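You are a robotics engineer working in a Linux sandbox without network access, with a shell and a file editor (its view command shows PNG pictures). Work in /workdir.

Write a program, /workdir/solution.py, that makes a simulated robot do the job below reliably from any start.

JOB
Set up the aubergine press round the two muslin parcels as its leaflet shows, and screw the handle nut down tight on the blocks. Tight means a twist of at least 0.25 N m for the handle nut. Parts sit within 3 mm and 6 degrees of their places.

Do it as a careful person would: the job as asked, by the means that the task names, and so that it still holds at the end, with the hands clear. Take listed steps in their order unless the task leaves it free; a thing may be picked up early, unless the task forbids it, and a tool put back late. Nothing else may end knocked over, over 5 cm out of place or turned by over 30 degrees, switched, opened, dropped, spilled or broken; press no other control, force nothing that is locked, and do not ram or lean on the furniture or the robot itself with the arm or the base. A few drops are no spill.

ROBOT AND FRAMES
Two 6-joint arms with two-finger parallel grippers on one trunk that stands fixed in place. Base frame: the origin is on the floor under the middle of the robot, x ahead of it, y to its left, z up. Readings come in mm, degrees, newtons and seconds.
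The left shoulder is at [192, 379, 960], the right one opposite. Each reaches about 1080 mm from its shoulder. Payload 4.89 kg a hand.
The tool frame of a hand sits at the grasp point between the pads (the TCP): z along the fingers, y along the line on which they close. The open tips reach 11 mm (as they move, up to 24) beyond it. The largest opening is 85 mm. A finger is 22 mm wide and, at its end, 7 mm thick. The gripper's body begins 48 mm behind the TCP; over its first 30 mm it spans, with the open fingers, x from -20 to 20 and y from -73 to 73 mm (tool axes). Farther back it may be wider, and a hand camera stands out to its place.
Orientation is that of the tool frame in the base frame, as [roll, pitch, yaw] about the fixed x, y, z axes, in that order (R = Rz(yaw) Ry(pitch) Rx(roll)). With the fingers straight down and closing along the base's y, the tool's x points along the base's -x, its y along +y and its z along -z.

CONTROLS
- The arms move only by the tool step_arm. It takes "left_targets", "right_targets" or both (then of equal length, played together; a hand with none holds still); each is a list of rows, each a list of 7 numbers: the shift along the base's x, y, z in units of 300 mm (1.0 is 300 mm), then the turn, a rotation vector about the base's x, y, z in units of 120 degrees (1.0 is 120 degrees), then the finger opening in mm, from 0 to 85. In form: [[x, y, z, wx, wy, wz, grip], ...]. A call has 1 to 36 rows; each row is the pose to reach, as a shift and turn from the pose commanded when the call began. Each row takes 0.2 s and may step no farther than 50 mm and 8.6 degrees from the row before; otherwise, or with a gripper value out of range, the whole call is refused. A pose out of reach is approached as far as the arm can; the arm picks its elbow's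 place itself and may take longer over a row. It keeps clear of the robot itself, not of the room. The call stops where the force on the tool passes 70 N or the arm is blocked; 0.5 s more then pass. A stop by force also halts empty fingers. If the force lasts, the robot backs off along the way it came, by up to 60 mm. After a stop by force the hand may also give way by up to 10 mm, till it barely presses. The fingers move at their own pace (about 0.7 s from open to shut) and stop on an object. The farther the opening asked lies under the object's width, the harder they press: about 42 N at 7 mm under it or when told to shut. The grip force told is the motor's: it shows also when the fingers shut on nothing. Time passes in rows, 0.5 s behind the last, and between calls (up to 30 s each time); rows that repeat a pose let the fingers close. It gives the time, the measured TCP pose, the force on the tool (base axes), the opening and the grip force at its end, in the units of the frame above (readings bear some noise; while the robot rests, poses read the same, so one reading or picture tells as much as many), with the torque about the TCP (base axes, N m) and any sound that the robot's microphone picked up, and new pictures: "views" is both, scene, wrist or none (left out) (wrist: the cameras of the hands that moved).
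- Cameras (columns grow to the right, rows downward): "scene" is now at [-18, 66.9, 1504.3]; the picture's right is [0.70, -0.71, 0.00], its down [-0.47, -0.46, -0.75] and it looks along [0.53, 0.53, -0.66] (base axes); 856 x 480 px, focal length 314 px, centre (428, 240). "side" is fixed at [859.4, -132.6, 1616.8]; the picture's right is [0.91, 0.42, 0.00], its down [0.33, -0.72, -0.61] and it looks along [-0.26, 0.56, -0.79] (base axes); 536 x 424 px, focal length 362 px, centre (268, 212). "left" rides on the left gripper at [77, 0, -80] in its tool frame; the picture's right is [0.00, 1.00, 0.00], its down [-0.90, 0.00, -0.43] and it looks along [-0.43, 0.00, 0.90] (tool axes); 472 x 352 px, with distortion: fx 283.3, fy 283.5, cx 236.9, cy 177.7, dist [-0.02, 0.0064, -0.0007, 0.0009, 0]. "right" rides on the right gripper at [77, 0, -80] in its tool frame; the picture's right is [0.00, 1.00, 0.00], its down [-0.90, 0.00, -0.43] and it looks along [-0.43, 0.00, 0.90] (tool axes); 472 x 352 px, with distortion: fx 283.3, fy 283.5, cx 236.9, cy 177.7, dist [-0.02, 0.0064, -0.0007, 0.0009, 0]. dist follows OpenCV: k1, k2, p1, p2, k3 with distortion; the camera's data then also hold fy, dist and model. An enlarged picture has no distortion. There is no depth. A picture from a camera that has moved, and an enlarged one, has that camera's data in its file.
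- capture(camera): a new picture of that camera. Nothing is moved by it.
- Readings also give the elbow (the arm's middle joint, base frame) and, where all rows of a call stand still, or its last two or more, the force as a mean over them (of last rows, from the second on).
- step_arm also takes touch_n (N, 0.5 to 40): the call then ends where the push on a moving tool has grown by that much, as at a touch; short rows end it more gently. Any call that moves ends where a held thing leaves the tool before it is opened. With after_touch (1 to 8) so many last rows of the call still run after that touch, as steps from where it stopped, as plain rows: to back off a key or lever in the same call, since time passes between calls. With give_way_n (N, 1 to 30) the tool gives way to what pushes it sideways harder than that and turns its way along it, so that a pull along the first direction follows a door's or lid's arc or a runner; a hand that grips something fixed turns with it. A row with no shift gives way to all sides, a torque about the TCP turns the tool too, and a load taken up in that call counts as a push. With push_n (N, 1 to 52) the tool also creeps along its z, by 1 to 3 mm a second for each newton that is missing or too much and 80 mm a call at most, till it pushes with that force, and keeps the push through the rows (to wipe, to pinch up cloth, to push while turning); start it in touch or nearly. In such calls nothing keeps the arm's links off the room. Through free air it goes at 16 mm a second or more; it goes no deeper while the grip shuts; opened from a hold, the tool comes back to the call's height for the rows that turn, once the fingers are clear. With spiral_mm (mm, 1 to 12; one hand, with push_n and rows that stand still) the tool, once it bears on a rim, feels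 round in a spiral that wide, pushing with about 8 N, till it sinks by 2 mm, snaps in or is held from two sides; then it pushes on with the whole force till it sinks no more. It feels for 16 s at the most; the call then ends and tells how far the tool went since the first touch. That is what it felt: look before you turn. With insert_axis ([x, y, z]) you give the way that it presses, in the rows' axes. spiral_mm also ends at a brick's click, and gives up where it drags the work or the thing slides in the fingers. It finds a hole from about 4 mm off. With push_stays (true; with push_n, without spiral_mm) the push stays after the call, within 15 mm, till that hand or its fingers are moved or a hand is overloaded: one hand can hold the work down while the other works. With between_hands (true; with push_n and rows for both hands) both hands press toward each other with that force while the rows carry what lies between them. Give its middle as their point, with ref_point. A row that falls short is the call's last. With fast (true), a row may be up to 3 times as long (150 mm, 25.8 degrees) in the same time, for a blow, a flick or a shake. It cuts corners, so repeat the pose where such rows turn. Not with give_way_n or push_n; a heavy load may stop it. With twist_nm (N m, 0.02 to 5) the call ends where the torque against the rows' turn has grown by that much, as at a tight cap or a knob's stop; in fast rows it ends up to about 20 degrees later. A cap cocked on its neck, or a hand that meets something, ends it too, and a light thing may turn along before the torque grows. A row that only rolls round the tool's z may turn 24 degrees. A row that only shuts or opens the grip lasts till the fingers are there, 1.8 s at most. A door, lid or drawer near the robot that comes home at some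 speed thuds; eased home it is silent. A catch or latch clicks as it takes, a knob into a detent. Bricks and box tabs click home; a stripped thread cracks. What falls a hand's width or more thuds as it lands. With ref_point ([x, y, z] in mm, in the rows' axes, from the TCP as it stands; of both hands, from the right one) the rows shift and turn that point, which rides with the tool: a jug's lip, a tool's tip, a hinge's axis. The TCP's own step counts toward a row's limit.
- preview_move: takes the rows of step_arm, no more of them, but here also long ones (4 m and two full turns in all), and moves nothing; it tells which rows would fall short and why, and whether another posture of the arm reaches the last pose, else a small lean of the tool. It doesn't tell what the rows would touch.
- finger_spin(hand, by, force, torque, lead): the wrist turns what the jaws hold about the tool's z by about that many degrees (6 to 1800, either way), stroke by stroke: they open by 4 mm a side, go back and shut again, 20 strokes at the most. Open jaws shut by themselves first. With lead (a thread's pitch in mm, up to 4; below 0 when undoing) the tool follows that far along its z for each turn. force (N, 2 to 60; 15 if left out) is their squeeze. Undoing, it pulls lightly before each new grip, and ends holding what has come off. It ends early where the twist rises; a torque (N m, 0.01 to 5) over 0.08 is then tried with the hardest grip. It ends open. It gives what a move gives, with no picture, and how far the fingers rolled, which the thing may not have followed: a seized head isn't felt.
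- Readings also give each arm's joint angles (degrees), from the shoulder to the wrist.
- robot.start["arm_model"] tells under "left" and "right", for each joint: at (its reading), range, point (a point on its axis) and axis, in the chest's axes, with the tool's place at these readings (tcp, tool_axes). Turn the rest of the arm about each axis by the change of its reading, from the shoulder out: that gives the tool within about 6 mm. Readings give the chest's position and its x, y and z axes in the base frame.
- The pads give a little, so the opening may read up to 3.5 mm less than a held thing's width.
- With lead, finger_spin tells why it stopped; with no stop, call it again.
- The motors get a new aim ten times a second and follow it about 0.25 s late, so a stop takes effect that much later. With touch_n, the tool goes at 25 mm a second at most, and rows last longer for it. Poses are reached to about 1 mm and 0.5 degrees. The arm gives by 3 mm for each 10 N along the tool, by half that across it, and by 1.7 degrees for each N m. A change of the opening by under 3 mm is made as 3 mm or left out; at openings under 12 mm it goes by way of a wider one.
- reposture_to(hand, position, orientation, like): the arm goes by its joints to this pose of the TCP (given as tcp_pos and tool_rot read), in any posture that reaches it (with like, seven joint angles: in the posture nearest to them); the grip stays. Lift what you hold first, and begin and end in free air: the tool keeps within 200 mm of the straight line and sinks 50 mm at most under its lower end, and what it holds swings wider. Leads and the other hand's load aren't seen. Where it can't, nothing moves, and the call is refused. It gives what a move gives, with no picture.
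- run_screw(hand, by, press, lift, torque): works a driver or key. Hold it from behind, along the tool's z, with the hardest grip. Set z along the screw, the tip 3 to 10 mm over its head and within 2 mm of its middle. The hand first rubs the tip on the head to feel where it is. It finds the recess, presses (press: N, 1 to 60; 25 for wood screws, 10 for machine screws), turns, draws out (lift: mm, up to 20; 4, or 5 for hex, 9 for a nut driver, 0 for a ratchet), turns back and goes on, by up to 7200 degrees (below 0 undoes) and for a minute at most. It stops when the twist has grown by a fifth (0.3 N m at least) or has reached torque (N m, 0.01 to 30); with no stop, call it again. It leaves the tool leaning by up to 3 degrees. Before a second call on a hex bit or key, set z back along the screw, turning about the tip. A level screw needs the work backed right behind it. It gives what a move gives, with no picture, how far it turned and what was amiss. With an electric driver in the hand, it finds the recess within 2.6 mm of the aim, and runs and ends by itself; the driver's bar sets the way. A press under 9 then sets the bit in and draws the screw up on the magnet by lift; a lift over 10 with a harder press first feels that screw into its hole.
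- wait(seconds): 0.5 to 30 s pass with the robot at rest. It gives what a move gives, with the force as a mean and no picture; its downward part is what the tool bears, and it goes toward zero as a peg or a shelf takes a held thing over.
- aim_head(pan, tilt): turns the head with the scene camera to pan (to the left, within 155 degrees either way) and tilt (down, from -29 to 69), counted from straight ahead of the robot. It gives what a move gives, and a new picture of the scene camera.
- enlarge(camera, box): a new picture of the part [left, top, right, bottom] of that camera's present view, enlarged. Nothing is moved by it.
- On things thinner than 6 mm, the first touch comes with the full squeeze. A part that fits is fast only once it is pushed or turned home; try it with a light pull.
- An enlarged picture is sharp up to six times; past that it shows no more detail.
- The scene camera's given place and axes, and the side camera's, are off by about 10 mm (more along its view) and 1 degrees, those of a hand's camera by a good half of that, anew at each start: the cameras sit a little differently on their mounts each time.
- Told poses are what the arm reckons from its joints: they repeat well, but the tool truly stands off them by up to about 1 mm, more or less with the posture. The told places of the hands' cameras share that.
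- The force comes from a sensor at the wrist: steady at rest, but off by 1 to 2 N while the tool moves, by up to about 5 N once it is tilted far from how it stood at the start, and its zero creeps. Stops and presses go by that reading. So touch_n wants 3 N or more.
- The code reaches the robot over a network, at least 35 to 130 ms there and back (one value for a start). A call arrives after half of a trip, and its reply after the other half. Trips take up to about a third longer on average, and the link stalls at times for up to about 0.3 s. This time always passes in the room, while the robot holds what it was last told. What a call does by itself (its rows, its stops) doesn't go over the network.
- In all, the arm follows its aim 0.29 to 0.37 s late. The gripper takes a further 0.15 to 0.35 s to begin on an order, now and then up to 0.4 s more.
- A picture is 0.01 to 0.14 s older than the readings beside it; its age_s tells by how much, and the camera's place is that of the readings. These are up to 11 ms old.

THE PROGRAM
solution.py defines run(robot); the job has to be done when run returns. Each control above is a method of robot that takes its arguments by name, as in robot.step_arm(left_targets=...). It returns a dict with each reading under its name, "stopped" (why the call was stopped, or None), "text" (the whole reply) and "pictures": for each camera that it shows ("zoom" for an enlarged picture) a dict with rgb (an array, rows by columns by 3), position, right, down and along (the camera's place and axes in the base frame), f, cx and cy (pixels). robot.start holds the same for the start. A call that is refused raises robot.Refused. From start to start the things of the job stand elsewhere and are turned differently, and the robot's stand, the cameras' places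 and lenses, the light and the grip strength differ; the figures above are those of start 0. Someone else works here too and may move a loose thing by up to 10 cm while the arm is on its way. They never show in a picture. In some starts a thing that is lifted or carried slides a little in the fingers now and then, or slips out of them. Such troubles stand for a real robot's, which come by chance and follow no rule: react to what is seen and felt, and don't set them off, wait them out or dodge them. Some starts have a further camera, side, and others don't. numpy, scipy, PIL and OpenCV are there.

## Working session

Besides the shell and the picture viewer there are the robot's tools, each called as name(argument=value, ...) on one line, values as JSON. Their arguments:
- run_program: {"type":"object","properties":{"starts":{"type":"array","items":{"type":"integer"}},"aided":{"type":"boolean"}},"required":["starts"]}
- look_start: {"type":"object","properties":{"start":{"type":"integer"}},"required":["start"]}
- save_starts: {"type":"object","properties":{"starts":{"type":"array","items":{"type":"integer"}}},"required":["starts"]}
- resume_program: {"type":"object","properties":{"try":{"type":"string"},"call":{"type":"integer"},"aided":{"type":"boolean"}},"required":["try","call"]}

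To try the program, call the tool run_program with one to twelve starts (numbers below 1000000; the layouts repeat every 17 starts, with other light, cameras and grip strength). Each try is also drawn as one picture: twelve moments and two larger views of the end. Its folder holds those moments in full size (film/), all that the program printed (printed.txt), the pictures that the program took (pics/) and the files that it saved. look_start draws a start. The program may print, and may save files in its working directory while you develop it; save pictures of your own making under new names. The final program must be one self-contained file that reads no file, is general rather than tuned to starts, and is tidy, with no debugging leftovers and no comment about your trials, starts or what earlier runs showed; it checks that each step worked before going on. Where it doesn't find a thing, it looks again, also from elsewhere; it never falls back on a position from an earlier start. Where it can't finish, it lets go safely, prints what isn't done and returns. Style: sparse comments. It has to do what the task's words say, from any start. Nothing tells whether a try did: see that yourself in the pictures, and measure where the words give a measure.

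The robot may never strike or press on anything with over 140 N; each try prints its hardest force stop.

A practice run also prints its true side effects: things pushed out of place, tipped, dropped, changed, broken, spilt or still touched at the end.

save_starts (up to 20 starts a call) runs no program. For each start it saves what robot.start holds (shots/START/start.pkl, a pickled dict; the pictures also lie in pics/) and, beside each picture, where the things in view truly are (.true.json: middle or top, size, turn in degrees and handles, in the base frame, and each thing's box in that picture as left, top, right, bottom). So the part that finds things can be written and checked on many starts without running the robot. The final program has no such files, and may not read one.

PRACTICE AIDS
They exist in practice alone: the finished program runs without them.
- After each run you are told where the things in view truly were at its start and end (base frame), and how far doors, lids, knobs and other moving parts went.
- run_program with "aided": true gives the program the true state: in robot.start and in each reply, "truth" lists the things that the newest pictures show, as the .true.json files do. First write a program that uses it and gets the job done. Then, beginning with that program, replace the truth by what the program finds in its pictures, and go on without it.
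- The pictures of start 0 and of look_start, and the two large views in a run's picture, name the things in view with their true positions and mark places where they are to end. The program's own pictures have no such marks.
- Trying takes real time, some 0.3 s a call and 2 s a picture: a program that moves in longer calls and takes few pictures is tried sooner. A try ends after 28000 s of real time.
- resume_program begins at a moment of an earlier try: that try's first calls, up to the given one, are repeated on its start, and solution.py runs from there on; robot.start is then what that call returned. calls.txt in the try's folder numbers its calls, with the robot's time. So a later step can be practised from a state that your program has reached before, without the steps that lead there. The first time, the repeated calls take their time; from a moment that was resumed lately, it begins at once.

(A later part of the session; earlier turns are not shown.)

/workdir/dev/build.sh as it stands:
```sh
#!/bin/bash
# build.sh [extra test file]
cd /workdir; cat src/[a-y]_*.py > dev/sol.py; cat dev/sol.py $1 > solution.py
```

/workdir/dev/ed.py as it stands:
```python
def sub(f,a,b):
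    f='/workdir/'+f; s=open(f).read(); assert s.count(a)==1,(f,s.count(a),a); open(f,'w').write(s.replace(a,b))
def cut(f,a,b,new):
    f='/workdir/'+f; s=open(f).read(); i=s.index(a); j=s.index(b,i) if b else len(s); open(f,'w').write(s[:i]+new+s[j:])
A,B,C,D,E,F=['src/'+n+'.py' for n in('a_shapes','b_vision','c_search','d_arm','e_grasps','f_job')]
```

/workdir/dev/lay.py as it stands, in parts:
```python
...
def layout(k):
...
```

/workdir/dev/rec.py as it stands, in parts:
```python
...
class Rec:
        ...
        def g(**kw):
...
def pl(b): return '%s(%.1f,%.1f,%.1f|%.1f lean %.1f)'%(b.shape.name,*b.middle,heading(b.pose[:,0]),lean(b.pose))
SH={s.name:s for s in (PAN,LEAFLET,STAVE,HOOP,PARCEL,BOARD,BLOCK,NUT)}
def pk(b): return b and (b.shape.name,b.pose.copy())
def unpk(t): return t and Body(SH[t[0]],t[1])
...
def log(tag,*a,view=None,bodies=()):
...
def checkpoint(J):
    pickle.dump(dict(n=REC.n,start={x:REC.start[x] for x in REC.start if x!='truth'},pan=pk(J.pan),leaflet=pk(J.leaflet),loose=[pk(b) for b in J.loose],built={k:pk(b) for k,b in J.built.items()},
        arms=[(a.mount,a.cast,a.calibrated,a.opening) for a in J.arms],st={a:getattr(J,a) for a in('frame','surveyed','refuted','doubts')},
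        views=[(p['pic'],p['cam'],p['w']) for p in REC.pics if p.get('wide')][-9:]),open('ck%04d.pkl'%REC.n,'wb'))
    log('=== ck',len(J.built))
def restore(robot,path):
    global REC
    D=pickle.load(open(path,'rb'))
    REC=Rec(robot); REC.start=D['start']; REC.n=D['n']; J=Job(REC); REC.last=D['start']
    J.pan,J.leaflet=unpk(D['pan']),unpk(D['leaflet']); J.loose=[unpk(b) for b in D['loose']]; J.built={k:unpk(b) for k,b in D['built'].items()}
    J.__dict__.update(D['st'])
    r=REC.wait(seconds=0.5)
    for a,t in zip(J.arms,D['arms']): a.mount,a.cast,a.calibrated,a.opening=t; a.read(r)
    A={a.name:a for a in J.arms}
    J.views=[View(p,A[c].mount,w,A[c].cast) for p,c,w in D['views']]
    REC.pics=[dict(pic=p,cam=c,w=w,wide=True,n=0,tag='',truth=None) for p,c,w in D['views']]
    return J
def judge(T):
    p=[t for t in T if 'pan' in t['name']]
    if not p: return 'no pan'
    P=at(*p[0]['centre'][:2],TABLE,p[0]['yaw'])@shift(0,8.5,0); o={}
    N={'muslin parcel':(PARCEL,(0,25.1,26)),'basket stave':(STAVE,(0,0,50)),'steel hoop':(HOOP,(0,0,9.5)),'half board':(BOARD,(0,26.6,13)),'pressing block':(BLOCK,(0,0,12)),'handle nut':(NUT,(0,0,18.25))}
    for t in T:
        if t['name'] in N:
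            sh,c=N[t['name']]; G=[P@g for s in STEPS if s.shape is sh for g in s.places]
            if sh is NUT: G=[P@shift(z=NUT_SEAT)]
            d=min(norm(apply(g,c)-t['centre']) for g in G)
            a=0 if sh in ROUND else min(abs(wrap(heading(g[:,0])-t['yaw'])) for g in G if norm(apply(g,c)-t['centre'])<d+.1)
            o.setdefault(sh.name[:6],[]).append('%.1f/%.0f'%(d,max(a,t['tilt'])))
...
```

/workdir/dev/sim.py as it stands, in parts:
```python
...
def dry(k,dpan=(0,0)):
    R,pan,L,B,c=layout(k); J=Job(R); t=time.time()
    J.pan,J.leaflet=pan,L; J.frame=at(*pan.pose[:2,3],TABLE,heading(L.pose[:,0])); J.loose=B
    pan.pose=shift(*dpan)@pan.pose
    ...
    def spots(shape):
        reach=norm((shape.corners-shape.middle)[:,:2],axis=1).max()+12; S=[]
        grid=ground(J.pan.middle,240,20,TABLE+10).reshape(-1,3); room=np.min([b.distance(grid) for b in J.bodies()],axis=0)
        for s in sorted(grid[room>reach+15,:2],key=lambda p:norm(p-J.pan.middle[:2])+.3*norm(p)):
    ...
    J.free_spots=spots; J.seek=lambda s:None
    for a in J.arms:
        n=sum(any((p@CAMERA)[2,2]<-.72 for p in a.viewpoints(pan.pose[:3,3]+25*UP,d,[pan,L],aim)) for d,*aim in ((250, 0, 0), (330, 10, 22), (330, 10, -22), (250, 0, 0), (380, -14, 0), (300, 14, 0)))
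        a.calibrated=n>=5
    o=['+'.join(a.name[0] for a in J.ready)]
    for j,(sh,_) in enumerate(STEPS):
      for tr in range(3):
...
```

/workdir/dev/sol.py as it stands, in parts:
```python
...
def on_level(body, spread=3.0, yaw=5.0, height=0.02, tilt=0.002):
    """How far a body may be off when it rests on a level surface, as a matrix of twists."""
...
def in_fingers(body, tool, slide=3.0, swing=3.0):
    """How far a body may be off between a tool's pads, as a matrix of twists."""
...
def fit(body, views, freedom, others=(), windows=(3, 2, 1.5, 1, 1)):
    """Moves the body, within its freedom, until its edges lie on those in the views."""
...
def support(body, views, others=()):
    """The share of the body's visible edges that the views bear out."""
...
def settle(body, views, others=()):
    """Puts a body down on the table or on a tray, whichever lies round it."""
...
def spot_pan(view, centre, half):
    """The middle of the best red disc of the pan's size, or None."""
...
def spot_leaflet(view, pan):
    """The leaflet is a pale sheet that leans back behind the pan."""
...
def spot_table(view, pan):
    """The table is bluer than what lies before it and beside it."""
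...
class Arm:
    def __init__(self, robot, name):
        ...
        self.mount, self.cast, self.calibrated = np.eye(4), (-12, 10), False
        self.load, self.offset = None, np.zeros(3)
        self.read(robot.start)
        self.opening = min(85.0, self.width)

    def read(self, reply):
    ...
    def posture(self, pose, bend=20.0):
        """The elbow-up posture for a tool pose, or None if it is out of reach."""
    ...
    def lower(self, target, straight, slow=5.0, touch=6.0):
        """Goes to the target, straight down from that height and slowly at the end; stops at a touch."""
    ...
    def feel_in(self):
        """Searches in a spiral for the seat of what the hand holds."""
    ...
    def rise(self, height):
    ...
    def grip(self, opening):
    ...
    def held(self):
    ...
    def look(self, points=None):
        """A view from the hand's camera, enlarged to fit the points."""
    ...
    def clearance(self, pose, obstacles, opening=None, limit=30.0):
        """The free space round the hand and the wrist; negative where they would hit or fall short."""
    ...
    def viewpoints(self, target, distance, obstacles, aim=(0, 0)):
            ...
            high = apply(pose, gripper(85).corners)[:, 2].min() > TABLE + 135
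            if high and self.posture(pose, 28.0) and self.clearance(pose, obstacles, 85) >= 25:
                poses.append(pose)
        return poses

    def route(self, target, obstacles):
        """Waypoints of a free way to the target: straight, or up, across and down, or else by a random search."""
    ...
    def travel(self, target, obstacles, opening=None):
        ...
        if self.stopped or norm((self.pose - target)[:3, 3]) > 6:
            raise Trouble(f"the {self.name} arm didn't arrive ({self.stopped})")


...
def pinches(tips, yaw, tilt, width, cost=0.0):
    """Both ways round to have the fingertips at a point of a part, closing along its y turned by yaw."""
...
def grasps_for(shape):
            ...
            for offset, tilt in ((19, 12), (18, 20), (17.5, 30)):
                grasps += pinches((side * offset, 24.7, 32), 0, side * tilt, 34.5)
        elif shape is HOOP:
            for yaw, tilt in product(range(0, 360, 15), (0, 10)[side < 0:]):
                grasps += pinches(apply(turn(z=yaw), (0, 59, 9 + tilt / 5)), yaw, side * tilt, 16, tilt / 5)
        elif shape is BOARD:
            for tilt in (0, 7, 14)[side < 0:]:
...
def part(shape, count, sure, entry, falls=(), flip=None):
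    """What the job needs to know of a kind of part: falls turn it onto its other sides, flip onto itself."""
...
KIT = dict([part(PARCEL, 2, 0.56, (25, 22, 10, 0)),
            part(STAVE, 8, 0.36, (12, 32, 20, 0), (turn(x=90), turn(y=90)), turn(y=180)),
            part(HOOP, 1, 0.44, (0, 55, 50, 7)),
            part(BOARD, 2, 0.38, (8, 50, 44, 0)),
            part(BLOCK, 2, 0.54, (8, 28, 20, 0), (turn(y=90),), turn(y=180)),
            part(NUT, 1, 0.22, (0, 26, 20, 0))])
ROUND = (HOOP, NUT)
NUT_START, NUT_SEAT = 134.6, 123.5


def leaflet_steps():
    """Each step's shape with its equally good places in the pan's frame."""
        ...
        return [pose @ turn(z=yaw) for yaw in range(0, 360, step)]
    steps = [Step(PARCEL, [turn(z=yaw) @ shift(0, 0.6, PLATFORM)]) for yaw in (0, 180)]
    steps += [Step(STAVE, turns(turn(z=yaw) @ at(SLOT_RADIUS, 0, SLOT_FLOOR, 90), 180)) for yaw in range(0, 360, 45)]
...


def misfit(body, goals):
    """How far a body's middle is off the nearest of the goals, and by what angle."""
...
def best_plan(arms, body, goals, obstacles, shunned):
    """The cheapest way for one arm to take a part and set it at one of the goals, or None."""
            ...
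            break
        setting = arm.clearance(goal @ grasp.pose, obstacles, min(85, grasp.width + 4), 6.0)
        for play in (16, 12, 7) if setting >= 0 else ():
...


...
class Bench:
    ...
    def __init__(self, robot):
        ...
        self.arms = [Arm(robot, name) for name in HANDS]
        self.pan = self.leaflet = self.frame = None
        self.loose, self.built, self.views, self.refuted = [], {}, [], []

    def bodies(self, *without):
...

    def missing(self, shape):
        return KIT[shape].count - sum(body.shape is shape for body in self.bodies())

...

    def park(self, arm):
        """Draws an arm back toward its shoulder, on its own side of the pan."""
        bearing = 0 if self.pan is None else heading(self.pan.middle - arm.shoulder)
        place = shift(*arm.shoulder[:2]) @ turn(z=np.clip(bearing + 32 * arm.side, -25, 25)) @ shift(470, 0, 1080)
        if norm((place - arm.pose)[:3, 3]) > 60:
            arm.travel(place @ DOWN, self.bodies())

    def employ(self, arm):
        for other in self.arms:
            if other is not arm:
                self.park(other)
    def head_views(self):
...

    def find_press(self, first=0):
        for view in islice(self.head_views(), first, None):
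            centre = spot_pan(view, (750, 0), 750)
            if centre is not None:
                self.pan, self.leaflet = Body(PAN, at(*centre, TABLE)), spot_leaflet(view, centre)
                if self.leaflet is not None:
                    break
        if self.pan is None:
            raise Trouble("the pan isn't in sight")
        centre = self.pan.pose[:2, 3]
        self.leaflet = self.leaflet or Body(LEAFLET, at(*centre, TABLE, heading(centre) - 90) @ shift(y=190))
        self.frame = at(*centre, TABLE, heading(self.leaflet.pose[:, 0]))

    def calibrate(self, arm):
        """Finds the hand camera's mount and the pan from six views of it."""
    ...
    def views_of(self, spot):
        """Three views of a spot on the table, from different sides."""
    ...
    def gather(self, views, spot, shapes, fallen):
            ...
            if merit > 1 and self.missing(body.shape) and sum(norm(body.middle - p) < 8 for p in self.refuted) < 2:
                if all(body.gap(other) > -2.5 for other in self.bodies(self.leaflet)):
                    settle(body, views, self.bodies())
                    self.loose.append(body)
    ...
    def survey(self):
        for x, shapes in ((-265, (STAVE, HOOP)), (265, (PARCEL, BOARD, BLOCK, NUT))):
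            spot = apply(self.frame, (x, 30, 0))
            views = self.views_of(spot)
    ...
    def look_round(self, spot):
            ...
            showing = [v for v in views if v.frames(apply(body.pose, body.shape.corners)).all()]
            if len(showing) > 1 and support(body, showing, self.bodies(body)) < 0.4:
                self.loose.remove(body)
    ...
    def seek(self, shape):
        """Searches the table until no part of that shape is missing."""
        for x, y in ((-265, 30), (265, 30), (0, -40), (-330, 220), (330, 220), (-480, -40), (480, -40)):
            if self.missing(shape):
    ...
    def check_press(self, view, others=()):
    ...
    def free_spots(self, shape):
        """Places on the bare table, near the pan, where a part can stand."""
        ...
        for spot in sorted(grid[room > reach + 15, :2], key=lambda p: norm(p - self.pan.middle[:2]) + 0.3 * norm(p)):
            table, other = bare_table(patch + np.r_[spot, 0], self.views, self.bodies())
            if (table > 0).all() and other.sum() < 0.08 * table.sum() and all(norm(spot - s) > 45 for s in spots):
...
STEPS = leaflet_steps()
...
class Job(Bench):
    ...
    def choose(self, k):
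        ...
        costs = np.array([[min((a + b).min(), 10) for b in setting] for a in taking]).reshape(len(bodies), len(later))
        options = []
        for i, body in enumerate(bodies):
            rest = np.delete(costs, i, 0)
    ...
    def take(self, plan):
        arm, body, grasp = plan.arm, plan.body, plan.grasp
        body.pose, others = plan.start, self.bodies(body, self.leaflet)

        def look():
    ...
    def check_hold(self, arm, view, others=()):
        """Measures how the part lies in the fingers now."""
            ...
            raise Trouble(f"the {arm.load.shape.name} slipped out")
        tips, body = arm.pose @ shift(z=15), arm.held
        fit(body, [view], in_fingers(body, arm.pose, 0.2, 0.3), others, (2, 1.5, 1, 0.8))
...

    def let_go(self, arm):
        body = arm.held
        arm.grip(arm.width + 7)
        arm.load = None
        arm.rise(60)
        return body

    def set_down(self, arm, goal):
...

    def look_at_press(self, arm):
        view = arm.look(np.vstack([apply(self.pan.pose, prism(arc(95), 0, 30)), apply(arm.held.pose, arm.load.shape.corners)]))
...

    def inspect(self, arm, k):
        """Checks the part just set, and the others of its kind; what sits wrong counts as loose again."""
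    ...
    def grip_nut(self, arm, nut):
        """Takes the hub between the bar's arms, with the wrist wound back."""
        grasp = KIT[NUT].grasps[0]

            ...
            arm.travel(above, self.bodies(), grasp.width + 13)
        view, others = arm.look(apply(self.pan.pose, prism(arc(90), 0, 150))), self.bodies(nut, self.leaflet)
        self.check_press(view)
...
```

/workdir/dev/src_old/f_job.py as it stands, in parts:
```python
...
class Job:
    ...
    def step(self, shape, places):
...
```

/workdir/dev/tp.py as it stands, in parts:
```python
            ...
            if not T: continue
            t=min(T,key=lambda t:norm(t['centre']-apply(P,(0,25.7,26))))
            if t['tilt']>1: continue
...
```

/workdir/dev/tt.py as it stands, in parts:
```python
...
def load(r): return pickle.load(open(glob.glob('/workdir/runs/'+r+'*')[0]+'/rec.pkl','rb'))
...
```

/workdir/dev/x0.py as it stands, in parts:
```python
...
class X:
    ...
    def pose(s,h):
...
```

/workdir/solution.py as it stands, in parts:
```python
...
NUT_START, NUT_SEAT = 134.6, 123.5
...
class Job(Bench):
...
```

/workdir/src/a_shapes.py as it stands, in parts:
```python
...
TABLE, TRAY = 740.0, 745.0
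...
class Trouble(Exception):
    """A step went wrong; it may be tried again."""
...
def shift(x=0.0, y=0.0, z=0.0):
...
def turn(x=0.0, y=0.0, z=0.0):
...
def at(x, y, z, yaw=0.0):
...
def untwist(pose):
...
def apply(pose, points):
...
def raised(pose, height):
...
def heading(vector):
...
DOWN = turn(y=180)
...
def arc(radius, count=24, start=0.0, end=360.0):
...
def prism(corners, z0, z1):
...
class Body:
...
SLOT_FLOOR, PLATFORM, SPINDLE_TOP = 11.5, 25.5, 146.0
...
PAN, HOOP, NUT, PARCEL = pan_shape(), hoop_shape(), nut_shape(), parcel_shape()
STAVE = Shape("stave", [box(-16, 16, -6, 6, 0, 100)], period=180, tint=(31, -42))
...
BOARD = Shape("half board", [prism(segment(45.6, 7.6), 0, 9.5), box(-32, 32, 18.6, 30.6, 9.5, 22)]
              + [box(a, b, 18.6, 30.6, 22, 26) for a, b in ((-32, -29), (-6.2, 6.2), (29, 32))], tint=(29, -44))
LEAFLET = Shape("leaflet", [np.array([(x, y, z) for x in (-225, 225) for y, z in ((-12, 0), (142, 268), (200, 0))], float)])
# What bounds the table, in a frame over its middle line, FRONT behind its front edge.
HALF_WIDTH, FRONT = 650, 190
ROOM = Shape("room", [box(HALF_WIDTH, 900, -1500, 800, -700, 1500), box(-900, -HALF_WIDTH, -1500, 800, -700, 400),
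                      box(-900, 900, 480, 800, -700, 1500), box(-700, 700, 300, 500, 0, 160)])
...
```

View /workdir/m0.png

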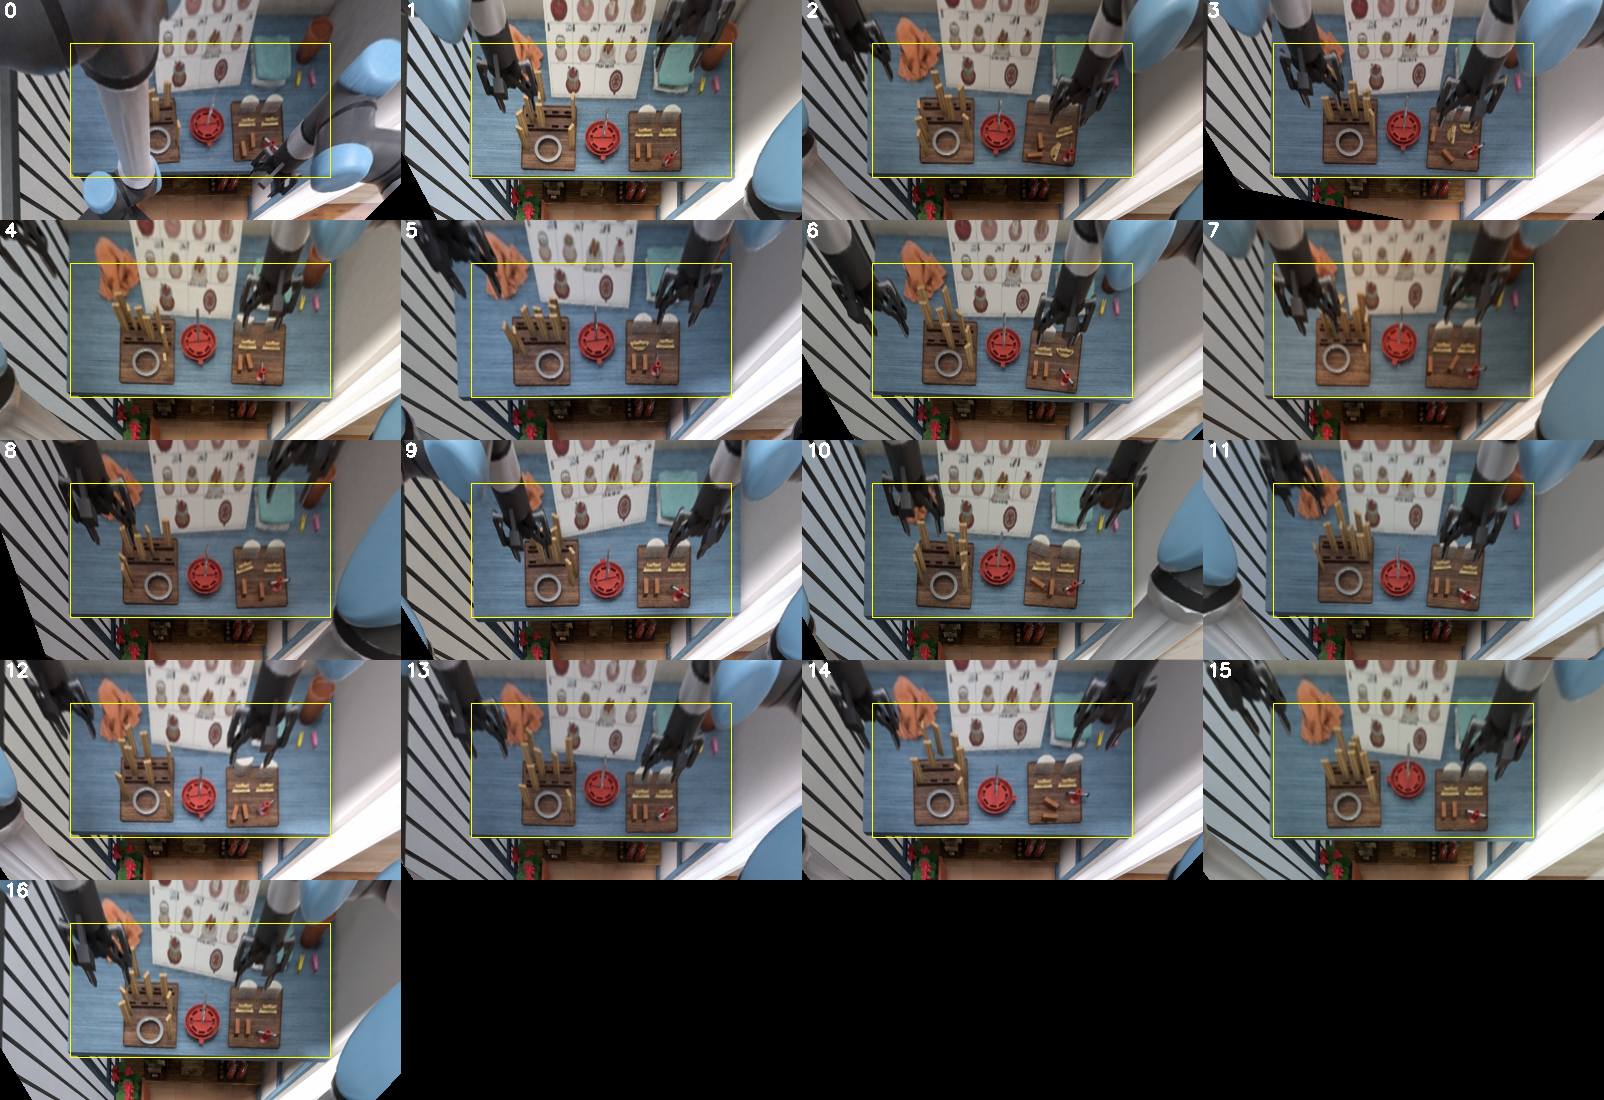

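```bash
cd /workdir/dev; cat > e2.py <<'E'
from ed import *
sub(A,'HALF_WIDTH, FRONT = 650, 190','HALF_WIDTH, FRONT = 665, 190')
sub(D,'''        self.load, self.offset = None, np.zeros(3)
''','''        self.load, self.offset, self.blocked = None, np.zeros(3), []
''')
sub(D,'''            if high and self.posture(pose, 28.0) and self.clearance(pose, obstacles, 85) >= 25:
                poses.append(pose)
        return poses''','''            if high and self.posture(pose, 28.0) and self.clearance(pose, obstacles, 85) >= 25:
                poses.append(pose)
        return [pose for pose in poses if all(norm((pose - spot)[:3, 3]) > 90 for spot in self.blocked)]''')
sub(D,'''> 6:
            raise Trouble(f"the {self.name} arm didn't''','''> 6:
            self.blocked.append(target)
            raise Trouble(f"the {self.name} arm didn't''')
sub(E,'pinches((side * offset, 24.7, 32)','pinches((side * offset, 25, 37)')
sub(E,'''            for yaw, tilt in product(range(0, 360, 15), (0, 10)[side < 0:]):
                grasps += pinches(apply(turn(z=yaw), (0, 59, 9 + tilt / 5)), yaw, side * tilt, 16, tilt / 5)
''','''            for yaw in range(0, 180, 15):
                grasps += pinches(apply(turn(z=yaw), (0, side * 59, 14.5)), yaw, 0, 16)
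''')
sub(E,'(0, 55, 50, 7)','(0, 58, 54, 1.5)')
sub(E,'shift(0, 0.6, PLATFORM)','shift(0, 0.8, PLATFORM)')
sub(E,'''NUT_START, NUT_SEAT = 134.6, 123.5
''','''NUT_START, NUT_SEAT = 134.6, 123.5
HUB_GRASP = min(KIT[NUT].grasps, key=lambda grasp: grasp.cost)
RELEASE = 5.5
''')
sub(E,'min(85, grasp.width + 4), 6.0)','min(85, grasp.width + RELEASE - 1), 6.0)')
s=open('/workdir/'+F).read()
s=s.replace('KIT[NUT].grasps[0]','HUB_GRASP').replace('self.bodies(body, self.leaflet)','self.things(body)').replace('self.bodies(nut, self.leaflet)','self.things(nut)').replace('self.bodies(self.leaflet)','self.things()')
s=s.replace('settle(body, views, self.bodies())','settle(body, views, self.things())').replace('support(body, showing, self.bodies(body))','support(body, showing, self.things(body))').replace('self.views, self.bodies())','self.views, self.things())').replace('body.shape is shape for body in self.bodies()','body.shape is shape for body in self.things()')
s=s.replace('self.bodies(','self.obstacles(')
open('/workdir/'+F,'w').write(s)
cut(F,'        self.pan = self.leaflet','    def missing','''        self.pan = self.frame = None
        self.fixtures, self.loose, self.built, self.views, self.refuted = [], [], {}, [], []

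    def things(self, *without):
        return [body for body in (self.pan, *self.loose, *self.built.values()) if body and body not in without]

    def obstacles(self, *without):
        return self.things(*without) + self.fixtures

''')
cut(F,'    def park','    def employ','''    def park(self, arm):
        """Draws an arm back toward its shoulder, as far from the pan as the room allows."""
        places = [shift(*arm.shoulder[:2]) @ turn(z=bearing) @ shift(470, 0, 1080) @ DOWN for bearing in range(-25, 26, 5)]
        places = [place for place in places if arm.clearance(place, self.fixtures, 85) > 25] or places
        pan = np.zeros(3) if self.pan is None else self.pan.middle
        place = max(places, key=lambda p: arm.side * np.cross(pan - arm.shoulder, p[:3, 3] - arm.shoulder)[2])
        if norm((place - arm.pose)[:3, 3]) > 60:
            arm.travel(place, self.obstacles())

''')
cut(F,'    def find_press','    def calibrate','''    def find_press(self, first=0):
        for view in islice(self.head_views(), first, None):
            centre = spot_pan(view, (750, 0), 750)
            table = None if centre is None else spot_table(view, centre)
            if table is not None:
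                leaflet = spot_leaflet(view, centre)
                self.pan, self.frame = Body(PAN, at(*centre, TABLE)), table
                self.fixtures = [Body(ROOM, table), Body(LEAFLET, table @ shift(y=200) if leaflet is None else leaflet)]
                return
        raise Trouble("the pan on its table isn't in sight")

''')
sub(F,'apply(self.frame, (x, 30, 0))','apply(self.frame, (x, 25, 0))')
sub(F,'((-265, 30), (265, 30), (0, -40), (-330, 220), (330, 220), (-480, -40), (480, -40))','((-265, 25), (265, 25), (0, -40), (-330, 200), (330, 200), (-450, -40), (450, -40))')
sub(F,'''            plan = best_plan(self.ready, body, goals, self.obstacles(body), self.shunned)
''','''            plan = best_plan(self.ready, body, goals, self.obstacles(body, *below), self.shunned)
''')
sub(F,'''        options = []
        for i, body in enumerate(bodies):''','''        below = [body for body in self.built.values() if shape is HOOP and body.shape is STAVE]
        options = []
        for i, body in enumerate(bodies):''')
sub(F,'self.free_spots(shape), goals, self.obstacles(body), self.shunned)','self.free_spots(shape), goals, self.obstacles(body, *below), self.shunned)')
cut(F,'        tips, body = arm.pose @ shift(z=15)','    def let_go','''        body = arm.held
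        fit(body, [view], in_fingers(body, arm.pose, 0.2, 0.3), others, (2, 1.5, 1, 0.8))
        log("hold", untwist(inv(arm.held.pose) @ body.pose), support(body, [view], others), arm.width, view=view, bodies=[body])
        arm.load.pose = inv(arm.pose) @ body.pose

''')
sub(F,'''        arm.grip(arm.width + 7)
        arm.load = None''','''        arm.grip(arm.width + RELEASE)
        arm.load = None''')
sub(F,'self.obstacles(), arm.width + 7) > 0','self.obstacles(), arm.width + RELEASE) > 0')
cut(F,'    def look_at_press','    def inspect','''    def look_at_press(self, arm, clear=True):
        """Checks the pan and, while it hangs clear of its seat, the held part."""
        view = arm.look(np.vstack([apply(self.pan.pose, prism(arc(95), 0, 30)), apply(arm.held.pose, arm.load.shape.corners)]))
        if clear or not arm.gripping:
            self.check_hold(arm, view, self.things())
        self.check_press(view, [arm.held])
        return view

    def put(self, arm, k, goal):
        """Seats the held part as step k asks and lets go of it."""
        shape, entry, place = STEPS[k].shape, KIT[STEPS[k].shape].entry, inv(self.pan.pose) @ goal
        outward = self.pan.pose[:3, :2] @ apply(place, shape.middle)[:2]
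        outward *= entry.outward / max(norm(outward), 1)

        def target():
            return self.pan.pose @ place @ inv(arm.load.pose)

        arm.travel(shift(*outward) @ raised(target(), entry.hover), self.obstacles())
        for attempt in range(3):
            self.look_at_press(arm)
            if arm.clearance(target(), self.obstacles(), arm.width + 3) < -2:
                raise Trouble(f"the {shape.name} lies badly in the fingers")
            arm.lower(raised(target(), 0 if entry.drop else -2.5), entry.straight, 18 if shape in (STAVE, NUT) else 8)
            log("set", untwist(inv(target()) @ arm.pose), arm.force, arm.torque, arm.stopped)
            if attempt and shape in (STAVE, NUT) and arm.gripping and (arm.pose - target())[2, 3] > 2.4:
                arm.feel_in()
                log("spiral", untwist(inv(target()) @ arm.pose), arm.force, arm.stopped)
            if entry.drop and arm.stopped:
                arm.rise(0.8)
            view, body = self.look_at_press(arm, False), arm.held
            height = misfit(body, [self.pan.pose @ place])[0][2]
            if height < 2.4 and shape not in (STAVE, HOOP):
                body.pose = raised(body.pose, -height)
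                fit(body, [view], on_level(body, 0.5, 0.5), self.things(), (2, 1.5, 1, 0.8))
                arm.load.pose = inv(arm.pose) @ body.pose
            offset, angle = misfit(body, [self.pan.pose @ place])
            log("seat", offset, angle, "height", height, support(body, [view], self.things()), view=view, bodies=[body])
            if height < 2.4 and norm(offset[:2]) < 1.5 + 0.4 * attempt and angle < 3.5:
                self.built[k] = Body(shape, raised(self.let_go(arm).pose, -entry.drop))
                return
            arm.rise(6 if height < 2.4 else 12)
        if shape is BOARD and height > 25:
            self.loose.append(self.built.pop([step.shape for step in STEPS].index(HOOP)))
        raise Trouble(f"the {shape.name} doesn't go into its place")

''')
s=open('rec.py').read()
s=s.replace('leaflet=pk(J.leaflet)','fixtures=[pk(b) for b in J.fixtures]').replace("J.pan,J.leaflet=unpk(D['pan']),unpk(D['leaflet']);","J.pan=unpk(D['pan']); J.fixtures=[unpk(b) for b in D.get('fixtures') or [D['leaflet']]];").replace('(PAN,LEAFLET,','(PAN,ROOM,LEAFLET,')
s=s.replace('(0,25.1,26)','(0,25.7,26)').replace("if sh is NUT: G=","if sh is PARCEL: G=[g@shift(0,-.8,0) for g in G]\n            if sh is NUT: G=")
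open('rec.py','w').write(s)
s=open('sim.py').read()
s=s.replace('J.pan,J.leaflet=pan,L; J.frame=at(*pan.pose[:2,3],TABLE,heading(L.pose[:,0])); J.loose=B','J.find_press(); J.pan=pan; J.loose=B').replace('J.bodies()','J.obstacles()').replace('[pan,L],aim','[pan,*J.fixtures],aim')
s=s.replace("    for j,(sh,_) in enumerate(STEPS):","""    for a in J.arms:
        a.travel=lambda t,o,opening=None,a=a: (a.route(t,o),setattr(a,'pose',t)); a.look=lambda: None
        J.park(a); o.append('%.0f,%.0f'%tuple(apply(inv(J.frame),a.pose[:3,3])[:2]))
    o.append(''.join(str(len(J.views_of(apply(J.frame,(x,y,0))))) for x,y in ((-265, 25), (265, 25), (0, -40), (-330, 200), (330, 200), (-450, -40), (450, -40))))
    for j,(sh,_) in enumerate(STEPS):""")
open('sim.py','w').write(s)
E
python e2.py; ./build.sh dev/rec.py; (python sim.py 0 1 2 3 4 5 6 7 8 > s0.txt 2>&1 &  python sim.py 9 10 11 12 13 14 15 16 > s1.txt 2>&1; wait); cat s0.txt s1.txt
```

```text
0 l -224,22 550,-671 3333333 paL12/3 paL12/3 stL0/0 stL0/0 stL0/0 stL0/0 stL0/0 stL0/0 stL0/0 stL0/0 hoL0/0 haL0/0 haL0/3 blL0/1 blL0/1 haL0/0 8s
1 l+r -550,-235 489,-283 3333333 paR12/2 paR12/2 stR0/0 stR20/2 stR20/3 stL10/1 stL0/0 stL0/0 stL0/0 stL30w/10(4,1s,z903) hoR0/0 haR0/0 haR0/2 blR0/1 blR0/1 haR0/0 10s
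2 l+r -529,-247 512,-287 3333333 paR12/2 paR12/2 stL10/1 stR0/1 stL30/5 stL10/1 stL0/0 stL0/0 stL0/0 stL0/0 hoL0/0 haR0/0 haR0/0 blR0/1 blR0/1 haR0/0 8s
3 l+r -531,-232 507,-276 3333333 paR12/2 paR12/2 stL30/5 stR0/1 stL38/6 stL20/2 stL10/1 stL30w/8 stL10/3 stL10/1 hoR0/0 haR0/0 haR0/0 blR0/1 blR0/1 haR0/0 9s
4 l+r -552,-253 490,-247 3333333 paR20/6 paR12/2 stL10/1 stR20/2 stL20/3 stL10/1 stL0/0 stL0/0 stL0/0 stL0/0 hoL0/0 haR14/6 haR7/4 blL0w/2 blL20/3 haR8/5 8s
5 l+r -547,-281 453,-260 3333333 paR12/4 paR12/2 stL10/1 stL30/6 stL20/2 stL0/2 stL0/3 stL0/2 stL30w/8 stL0/0 hoL0/0 haR7/4 haR0/1 blL0/2 blL10/2 haR8/3 12s
6 l+r -539,-265 464,-247 3333333 paR12/2 paR12/3 stL20/2 stR10/2(3,1s,z984) stL30/6 stL10/1 stL0/0 stL0/0 stL0/0 stL10/1 hoL0/0 haR7/3 haR0/0 blR10/2 blR0/2 haR0/2 9s
7 l+r -543,-275 536,-339 3333333 paR12/2 paR12/2 stR0/0 stR20/2 stR38/7 stL20/3 stL30w/9 stL60w/12 stL30w/8 stL10/1 hoL0/1 haR0/2 haR0/1 blR0w/2 blR0/1 haR0/1 8s
8 l+r -523,-251 519,-266 3333333 paR12/2 paR12/2 stL0/0 stL0/0 stL0/0 stL10/1 stL20/5(5,1s,z989) stR30/4 stL30/5 >stL15w/7 stR0/0 hoR0/0 haR0/2 haR0/0 blR0/1 blR0w/2 haR0/0 9s
9 l+r -563,-252 515,-315 3333333 paR12/2 paR12/2 stL0/0 stL0/0 stL0/2 stL0/0 stL10/1 stR0/1 stL30/6 stL0/0 hoR0/0 >haR0/1 haR0/1 haR0/0 blR0/1 blR0/1 haR0/0 9s
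10 l+r -536,-246 502,-312 3333333 paR12/2 paR12/2 stL10/1 stL0/1 stL10/1 stL10/2 stL30/5(5,1s,z988) stR0/0 stR10/1 stL20/3 hoR0/0 haR0/2 haR0/0 blR0/1 blR0/1 haR0/0 9s
11 l+r -541,-279 502,-284 3333333 paR12/2 paR12/2 stL0/0 stL0/0 stL0/0 stL10/1 stL0/1 stL20/5 stL30/3 stL0/0 hoL0/0 haR0/2 haR0/0 blR0/1 blR0/1 haR0/0 8s
12 l+r -541,-232 537,-301 3333333 paR12/2 paR12/2 stL30/4 stR0/0 stL20/3 stL0/0 stL0/0 stL10/1 stL0/0 stL0/1 hoR0/0 haR0/0 >haR0/2 haR0/3 blR0/1 blR0/1 haR0/0 10s
13 l+r -533,-229 505,-283 3333333 paR12/2 paR12/2 stL10/2 stL0/1 stL10/1 stL20/3 stL30/5 stR0/0 stR30/3 stL38/7 hoR0/0 haR0/2 haR0/0 blR0/1 blR0/1 haR0/0 8s
14 l+r -542,-252 500,-253 3333333 paR12/2 paR12/2 stL15w/6 stL10/1 stL0/0 stL0/0 stL0/0 stL0/1 stL20/2 stL38/6(4,1s,z970) hoR0/0 haR0/0 haR0/0 blR0/1 blR0/1 haR0/0 9s
15 l+r -557,-277 486,-257 3333333 paR12/2 paR12/2 stL10/1 stL10/2 stL30/3 stR20/3(3,1s,z983) stL38/8 >stL15w/6 stL20/2 stL30w/8 stL20/3 hoL0/1 haR0/2 haR7/5 blR10/3 blR0/3 haR8/3 10s
16 l+r -552,-248 526,-308 3333333 paR12/2 paR12/2 stL10/1 stR0/0 stR10/1 stL0/0 stL0/0 stL0/0 stL0/0 stL30w/8 hoL0/0 haR0/0 haR0/2 blR0/1 blR0/1 haR0/0 8s
```

```bash
cd /workdir/dev; cat > q.py <<'E'
from lay import *
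for k in range(17):
    R,pan,L,B,c=layout(k); J=Job(R); o=[]
    for a in J.arms:
        m=-1
        for d in range(0,200,5):
            u=pan.pose[:2,3]-a.shoulder[:2]; p=pan.pose[:2,3]+d*u/norm(u)
            P=[a.posture(at(*p,TABLE+NUT_START+28,y)@HUB_GRASP.pose,8.) for y in (0,120,240)]
            if any(P): m=d
        o.append(m)
    print(k,pan.pose[:2,3].round(),o,end=' | ')
E
python q.py; grep -n "RESUME=" rec.py; tail -3 ../solution.py
```

```text
0 [701. 445.] [195, -1] | 1 [ 769. -116.] [5, 120] | 2 [782. -50.] [30, 80] | 3 [ 806. -112.] [-1, 85] | 4 [836.  49.] [30, -1] | 5 [826.  28.] [30, 5] | 6 [828. -15.] [10, 25] | 7 [837. -73.] [-1, 40] | 8 [ 771. -114.] [5, 120] | 9 [752. -69.] [45, 115] | 10 [ 824. -106.] [-1, 65] | 11 [756.  -6.] [75, 85] | 12 [758. -59.] [45, 105] | 13 [ 822. -110.] [-1, 70] | 14 [764. -55.] [45, 100] | 15 [859. -36.] [-1, 5] | 16 [745. -79.] [45, 125] | 92:RESUME=None
    if RESUME: return drive(restore(robot,RESUME))
    REC=Rec(robot); drive(Job(REC))
RESUME=None
```

run_program(starts=[4,3], aided=true)

```text
start 4: the program ran to its end; ended at 296 s after 147 calls; force stops 0; side effects: none; picture: runs/016_start4/film.png
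truly, at the start (base frame, mm): red press pan middle [828.0, 48.0, 813.0], turned -83.0 degrees; basket stave middle [890.0, 306.0, 795.0], turned 104.0 degrees; basket stave middle [890.0, 348.0, 795.0], turned -165.0 degrees; basket stave middle [850.0, 270.0, 795.0], turned -90.0 degrees; basket stave middle [799.0, 200.0, 795.0], turned -4.0 degrees; basket stave middle [901.0, 403.0, 795.0], turned 92.0 degrees; basket stave middle [948.0, 393.0, 795.0], turned 101.0 degrees; basket stave middle [682.0, 188.0, 795.0], turned 7.0 degrees; basket stave middle [890.0, 232.0, 795.0], turned 163.0 degrees; steel hoop middle [737.0, 300.0, 754.0], turned -90.0 degrees; muslin parcel middle [912.0, -168.0, 771.0], turned 83.0 degrees; half board middle [842.0, -191.0, 758.0], turned -91.0 degrees; pressing block middle [742.0, -155.0, 757.0], turned -91.0 degrees; muslin parcel middle [930.0, -305.0, 771.0], turned -79.0 degrees; half board middle [839.0, -307.0, 758.0], turned -91.0 degrees; pressing block middle [750.0, -198.0, 757.0], turned 104.0 degrees
truly, at the end (base frame, mm): red press pan middle [826.0, 67.0, 813.0], turned -77.0 degrees; basket stave middle [890.0, 306.0, 795.0], turned 104.0 degrees; basket stave middle [890.0, 348.0, 795.0], turned -165.0 degrees; basket stave middle [850.0, 270.0, 795.0], turned -90.0 degrees; basket stave middle [799.0, 200.0, 795.0], turned -4.0 degrees; basket stave middle [901.0, 403.0, 795.0], turned 92.0 degrees; basket stave middle [948.0, 393.0, 795.0], turned 101.0 degrees; basket stave middle [682.0, 188.0, 795.0], turned 7.0 degrees; basket stave middle [890.0, 232.0, 795.0], turned 163.0 degrees; steel hoop middle [737.0, 300.0, 754.0], turned -90.0 degrees; muslin parcel middle [926.0, -33.0, 774.0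], turned 88.0 degrees; half board middle [853.0, -85.0, 758.0], turned -67.0 degrees; pressing block middle [751.0, -93.0, 757.0], turned -64.0 degrees; muslin parcel middle [689.0, -73.0, 776.0], turned -12.0 degrees; half board middle [898.0, -193.0, 758.0], turned -68.0 degrees; pressing block middle [771.0, -129.0, 757.0], turned 128.0 degrees
stave 193.1/44 234.7/47 151.0/77 81.8/17 290.6/56 290.8/47 139.6/51 120.3/15; hoop 267.1/0; parcel 127.9/165 172.7/108; half b 170.7/170 280.1/9; block 193.6/13 214.8/25
While clearing the hands: the part didn't come down on the table
NOT DONE the part didn't come down on the table 0 t=296 ["the right arm didn't arrive (None)", "the part didn't come down on the table", "the part didn't come down on the table", "the part didn't come down on the table", "the part didn't come down on the table", "the part didn't come down on the table", "the part didn't come down on the table", "the part didn't come down on the table", "the part didn't come down on the table"]

start 3: the program ran to its end; ended at 750 s after 382 calls; force stops 0; side effects: none; picture: runs/016_start3/film.png
truly, at the start (base frame, mm): red press pan middle [798.0, -112.0, 813.0], turned -91.0 degrees; basket stave middle [850.0, 240.0, 795.0], turned -90.0 degrees; basket stave middle [885.0, 60.0, 795.0], turned 114.0 degrees; basket stave middle [792.0, 38.0, 795.0], turned 34.0 degrees; basket stave middle [850.0, 60.0, 795.0], turned -90.0 degrees; basket stave middle [880.0, 126.0, 795.0], turned 107.0 degrees; basket stave middle [983.0, 217.0, 790.0], turned -104.0 degrees; basket stave middle [920.0, 120.0, 795.0], turned -90.0 degrees; basket stave middle [893.0, 193.0, 795.0], turned -114.0 degrees; steel hoop middle [737.0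, 150.0, 754.0], turned -90.0 degrees; muslin parcel middle [881.0, -313.0, 771.0], turned -93.0 degrees; half board middle [789.0, -346.0, 758.0], turned -7.0 degrees; pressing block middle [778.0, -256.0, 757.0], turned -101.0 degrees; muslin parcel middle [875.0, -429.0, 771.0], turned -93.0 degrees; half board middle [817.0, -429.0, 758.0], turned 82.0 degrees; pressing block middle [677.0, -328.0, 757.0], turned 131.0 degrees
truly, at the end (base frame, mm): red press pan middle [798.0, -112.0, 813.0], turned -91.0 degrees; basket stave middle [807.0, -58.0, 802.0], turned 179.0 degrees; basket stave middle [754.0, -111.0, 802.0], turned 89.0 degrees; basket stave middle [845.0, -151.0, 802.0], turned 44.0 degrees; basket stave middle [768.0, -149.0, 802.0], turned -45.0 degrees; basket stave middle [845.0, -74.0, 802.0], turned 134.0 degrees; basket stave middle [769.0, -73.0, 802.0], turned -136.0 degrees; basket stave middle [806.0, -166.0, 802.0], turned 0.0 degrees; basket stave middle [861.0, -113.0, 802.0], turned 89.0 degrees; steel hoop middle [808.0, -112.0, 845.0], turned 164.0 degrees; muslin parcel middle [833.0, -112.0, 792.0], turned -88.0 degrees; half board middle [834.0, -112.0, 831.0], turned -91.0 degrees; pressing block middle [808.0, -95.0, 852.0], turned 90.0 degrees; muslin parcel middle [782.0, -112.0, 792.0], turned 89.0 degrees; half board middle [780.0, -112.0, 831.0], turned 89.0 degrees; pressing block middle [808.0, -130.0, 852.0], turned 90.0 degrees
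stave 0.7/0 1.8/0 1.0/0 1.1/1 0.9/0 0.5/0 0.8/1 0.6/0; hoop 1.8/0; parcel 1.1/3 1.3/0; half b 1.2/0 0.6/0; block 1.4/1 1.9/1
tight 16 t=750 []
```

```bash
cd /workdir; grep -av found runs/016_start4/log.txt | sed 's/  */ /g' | cut -c1-150 | head -60; cd dev; python - <<'E'
from tt import *
D=load('016_start4'); last={}
for p in D['pics']:
    if not p['truth']: continue
    s=[(t['name'][:4],*[int(x) for x in t['centre']],int(t['yaw']),t['tilt']) for t in p['truth'] if t['name'][:4] in('red ','musl','half')]
    new=[x for x in s if x not in last]
    for x in s: last[x]=1
    if new and p['n']<90: print(p['n'],p['cam'],*new)
E
```

```text
 0 0s === ck 0
 13 30s cal left [-2. 1.09 -7.89 0.28 0.6 0.17] pan(828.7,48.1,812.5|-82.7 lean 0.0)
 28 65s cal right [ -0.58 0.64 -14.91 0.18 -0.11 0.16] pan(828.1,46.7,812.5|-82.8 lean 0.0)
 28 65s === ck 0
 56 138s === ck 0
 56 138s plan 0 parcel(929.8,-305.1,771.0|-77.6 lean 0.0) right 12.00 34.50 50.50 6.36 direct
 59 149s look parcel(930.3,-305.2,771.0|-79.2 lean 0.0) [ 0.41 -0.02 0. ] 0.96
 60 153s down [ 0.18 -0. 0.64 -0.09 -0. 0.06] [-0.4 0.2 0.3] None
 61 153s look parcel(930.1,-304.3,771.0|-79.0 lean 0.0) [-0.17 0.83 0. ] 0.92
 62 155s grip 33.70 34.50 [-0.4 0.1 0. ]
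 64 157s hold [0.04 0.87 0. 0.05 0.02 0.08] 0.75 33.70
 65 159s TROUBLE the right arm didn't arrive (None)
 71 167s hold [-0.04 0.56 0.01 -0.02 0.01 -0.08] 0.37 34.30
 72 170s set_down [ 0.03 0.15 9.09 0.23 -0.18 0.24] [-0.3 0.9 1.6] stopped in row 9 (right 
 73 171s TROUBLE the part didn't come down on the table
 79 180s hold [-0.01 0.11 -0. -0.01 -0. -0.04] 0.36 34.30
 80 182s set_down [-0.29 -0.49 14.18 -0.07 0.52 0.19] [ 0.5 -0.9 1.5] stopped in row 8 (right 
 81 184s TROUBLE the part didn't come down on the table
 87 193s hold [-0.03 0.03 0.01 -0.02 -0.01 -0.09] 0.40 34.30
 88 196s set_down [ 0.91 -0.35 13.72 0.2 -0.29 -0.06] [-0.5 1.2 0.3] stopped in row 8 (right 
 89 197s TROUBLE the part didn't come down on the table
 96 210s hold [-0.04 0.11 0.01 -0.02 -0. -0.1 ] 0.35 34.30
 97 212s set_down [ 0.07 -0.18 14.28 0.38 -0.29 0.01] [1.1 0. 0.6] stopped in row 8 (right 
 98 213s TROUBLE the part didn't come down on the table
 105 225s hold [-0.01 -0.12 0. -0. -0. -0.02] 0.30 34.30
 106 227s set_down [ 0.41 -0. 13.94 -0.01 0.01 -0.14] [ 0.6 -0.5 0.3] stopped in row 8 (right 
 107 229s TROUBLE the part didn't come down on the table
 114 242s hold [-0.04 0.05 0.02 -0.01 0.01 -0.07] 0.35 34.30
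 115 243s set_down [ 0.34 -0.81 37.58 -0.42 0.02 -0.12] [-0.9 0.4 0.2] stopped in row 3 (right 
 116 244s TROUBLE the part didn't come down on the table
 122 254s hold [-0.02 0.06 0.01 -0.01 0.01 -0.04] 0.35 34.30
 123 256s set_down [-1.26 0.31 13.93 -0.13 0.43 -0.22] [ 1.7 -0.7 0.8] stopped in row 8 (right 
 124 258s TROUBLE the part didn't come down on the table
 131 269s hold [-0.02 -0.01 -0. -0.01 -0.01 -0.07] 0.31 34.30
 132 270s set_down [ 0.29 0.47 34.79 -0.04 -0.08 -0.22] [-1. 1.3 0.1] stopped in row 2 (right 
 133 272s TROUBLE the part didn't come down on the table
 135 273s end
 135 273s JUDGE stave 193.1/44 234.7/47 151.0/77 81.8/17 290.6/56 290.8/47 139.6/51 120.3/15; hoop 267.1/0; parcel 127.9/165 172.7/108; half b 170.7/1
 141 283s hold [ 0.01 -0.05 -0. 0. 0. 0.02] 0.36 34.30
 142 286s set_down [-0.2 0.07 14.09 0.16 0.02 -0.04] [ 1.8 -0.3 1.8] stopped in row 8 (right 
3 left ('red ', 828, 48, 813, -83, 0) ('musl', 912, -168, 771, 83, 0) ('half', 842, -191, 758, -91, 0) ('musl', 930, -305, 771, -79, 0) ('half', 839, -307, 758, -91, 0)
64 right ('musl', 931, -305, 821, -79, 0)
71 right ('red ', 826, 67, 813, -77, 0) ('musl', 926, -33, 774, 88, 11) ('half', 853, -85, 758, -67, 0) ('musl', 934, -332, 809, 72, 108) ('half', 898, -193, 758, -68, 0)
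79 right ('musl', 681, -51, 804, -31, 107)
87 right ('musl', 689, 5, 804, -165, 108)
```

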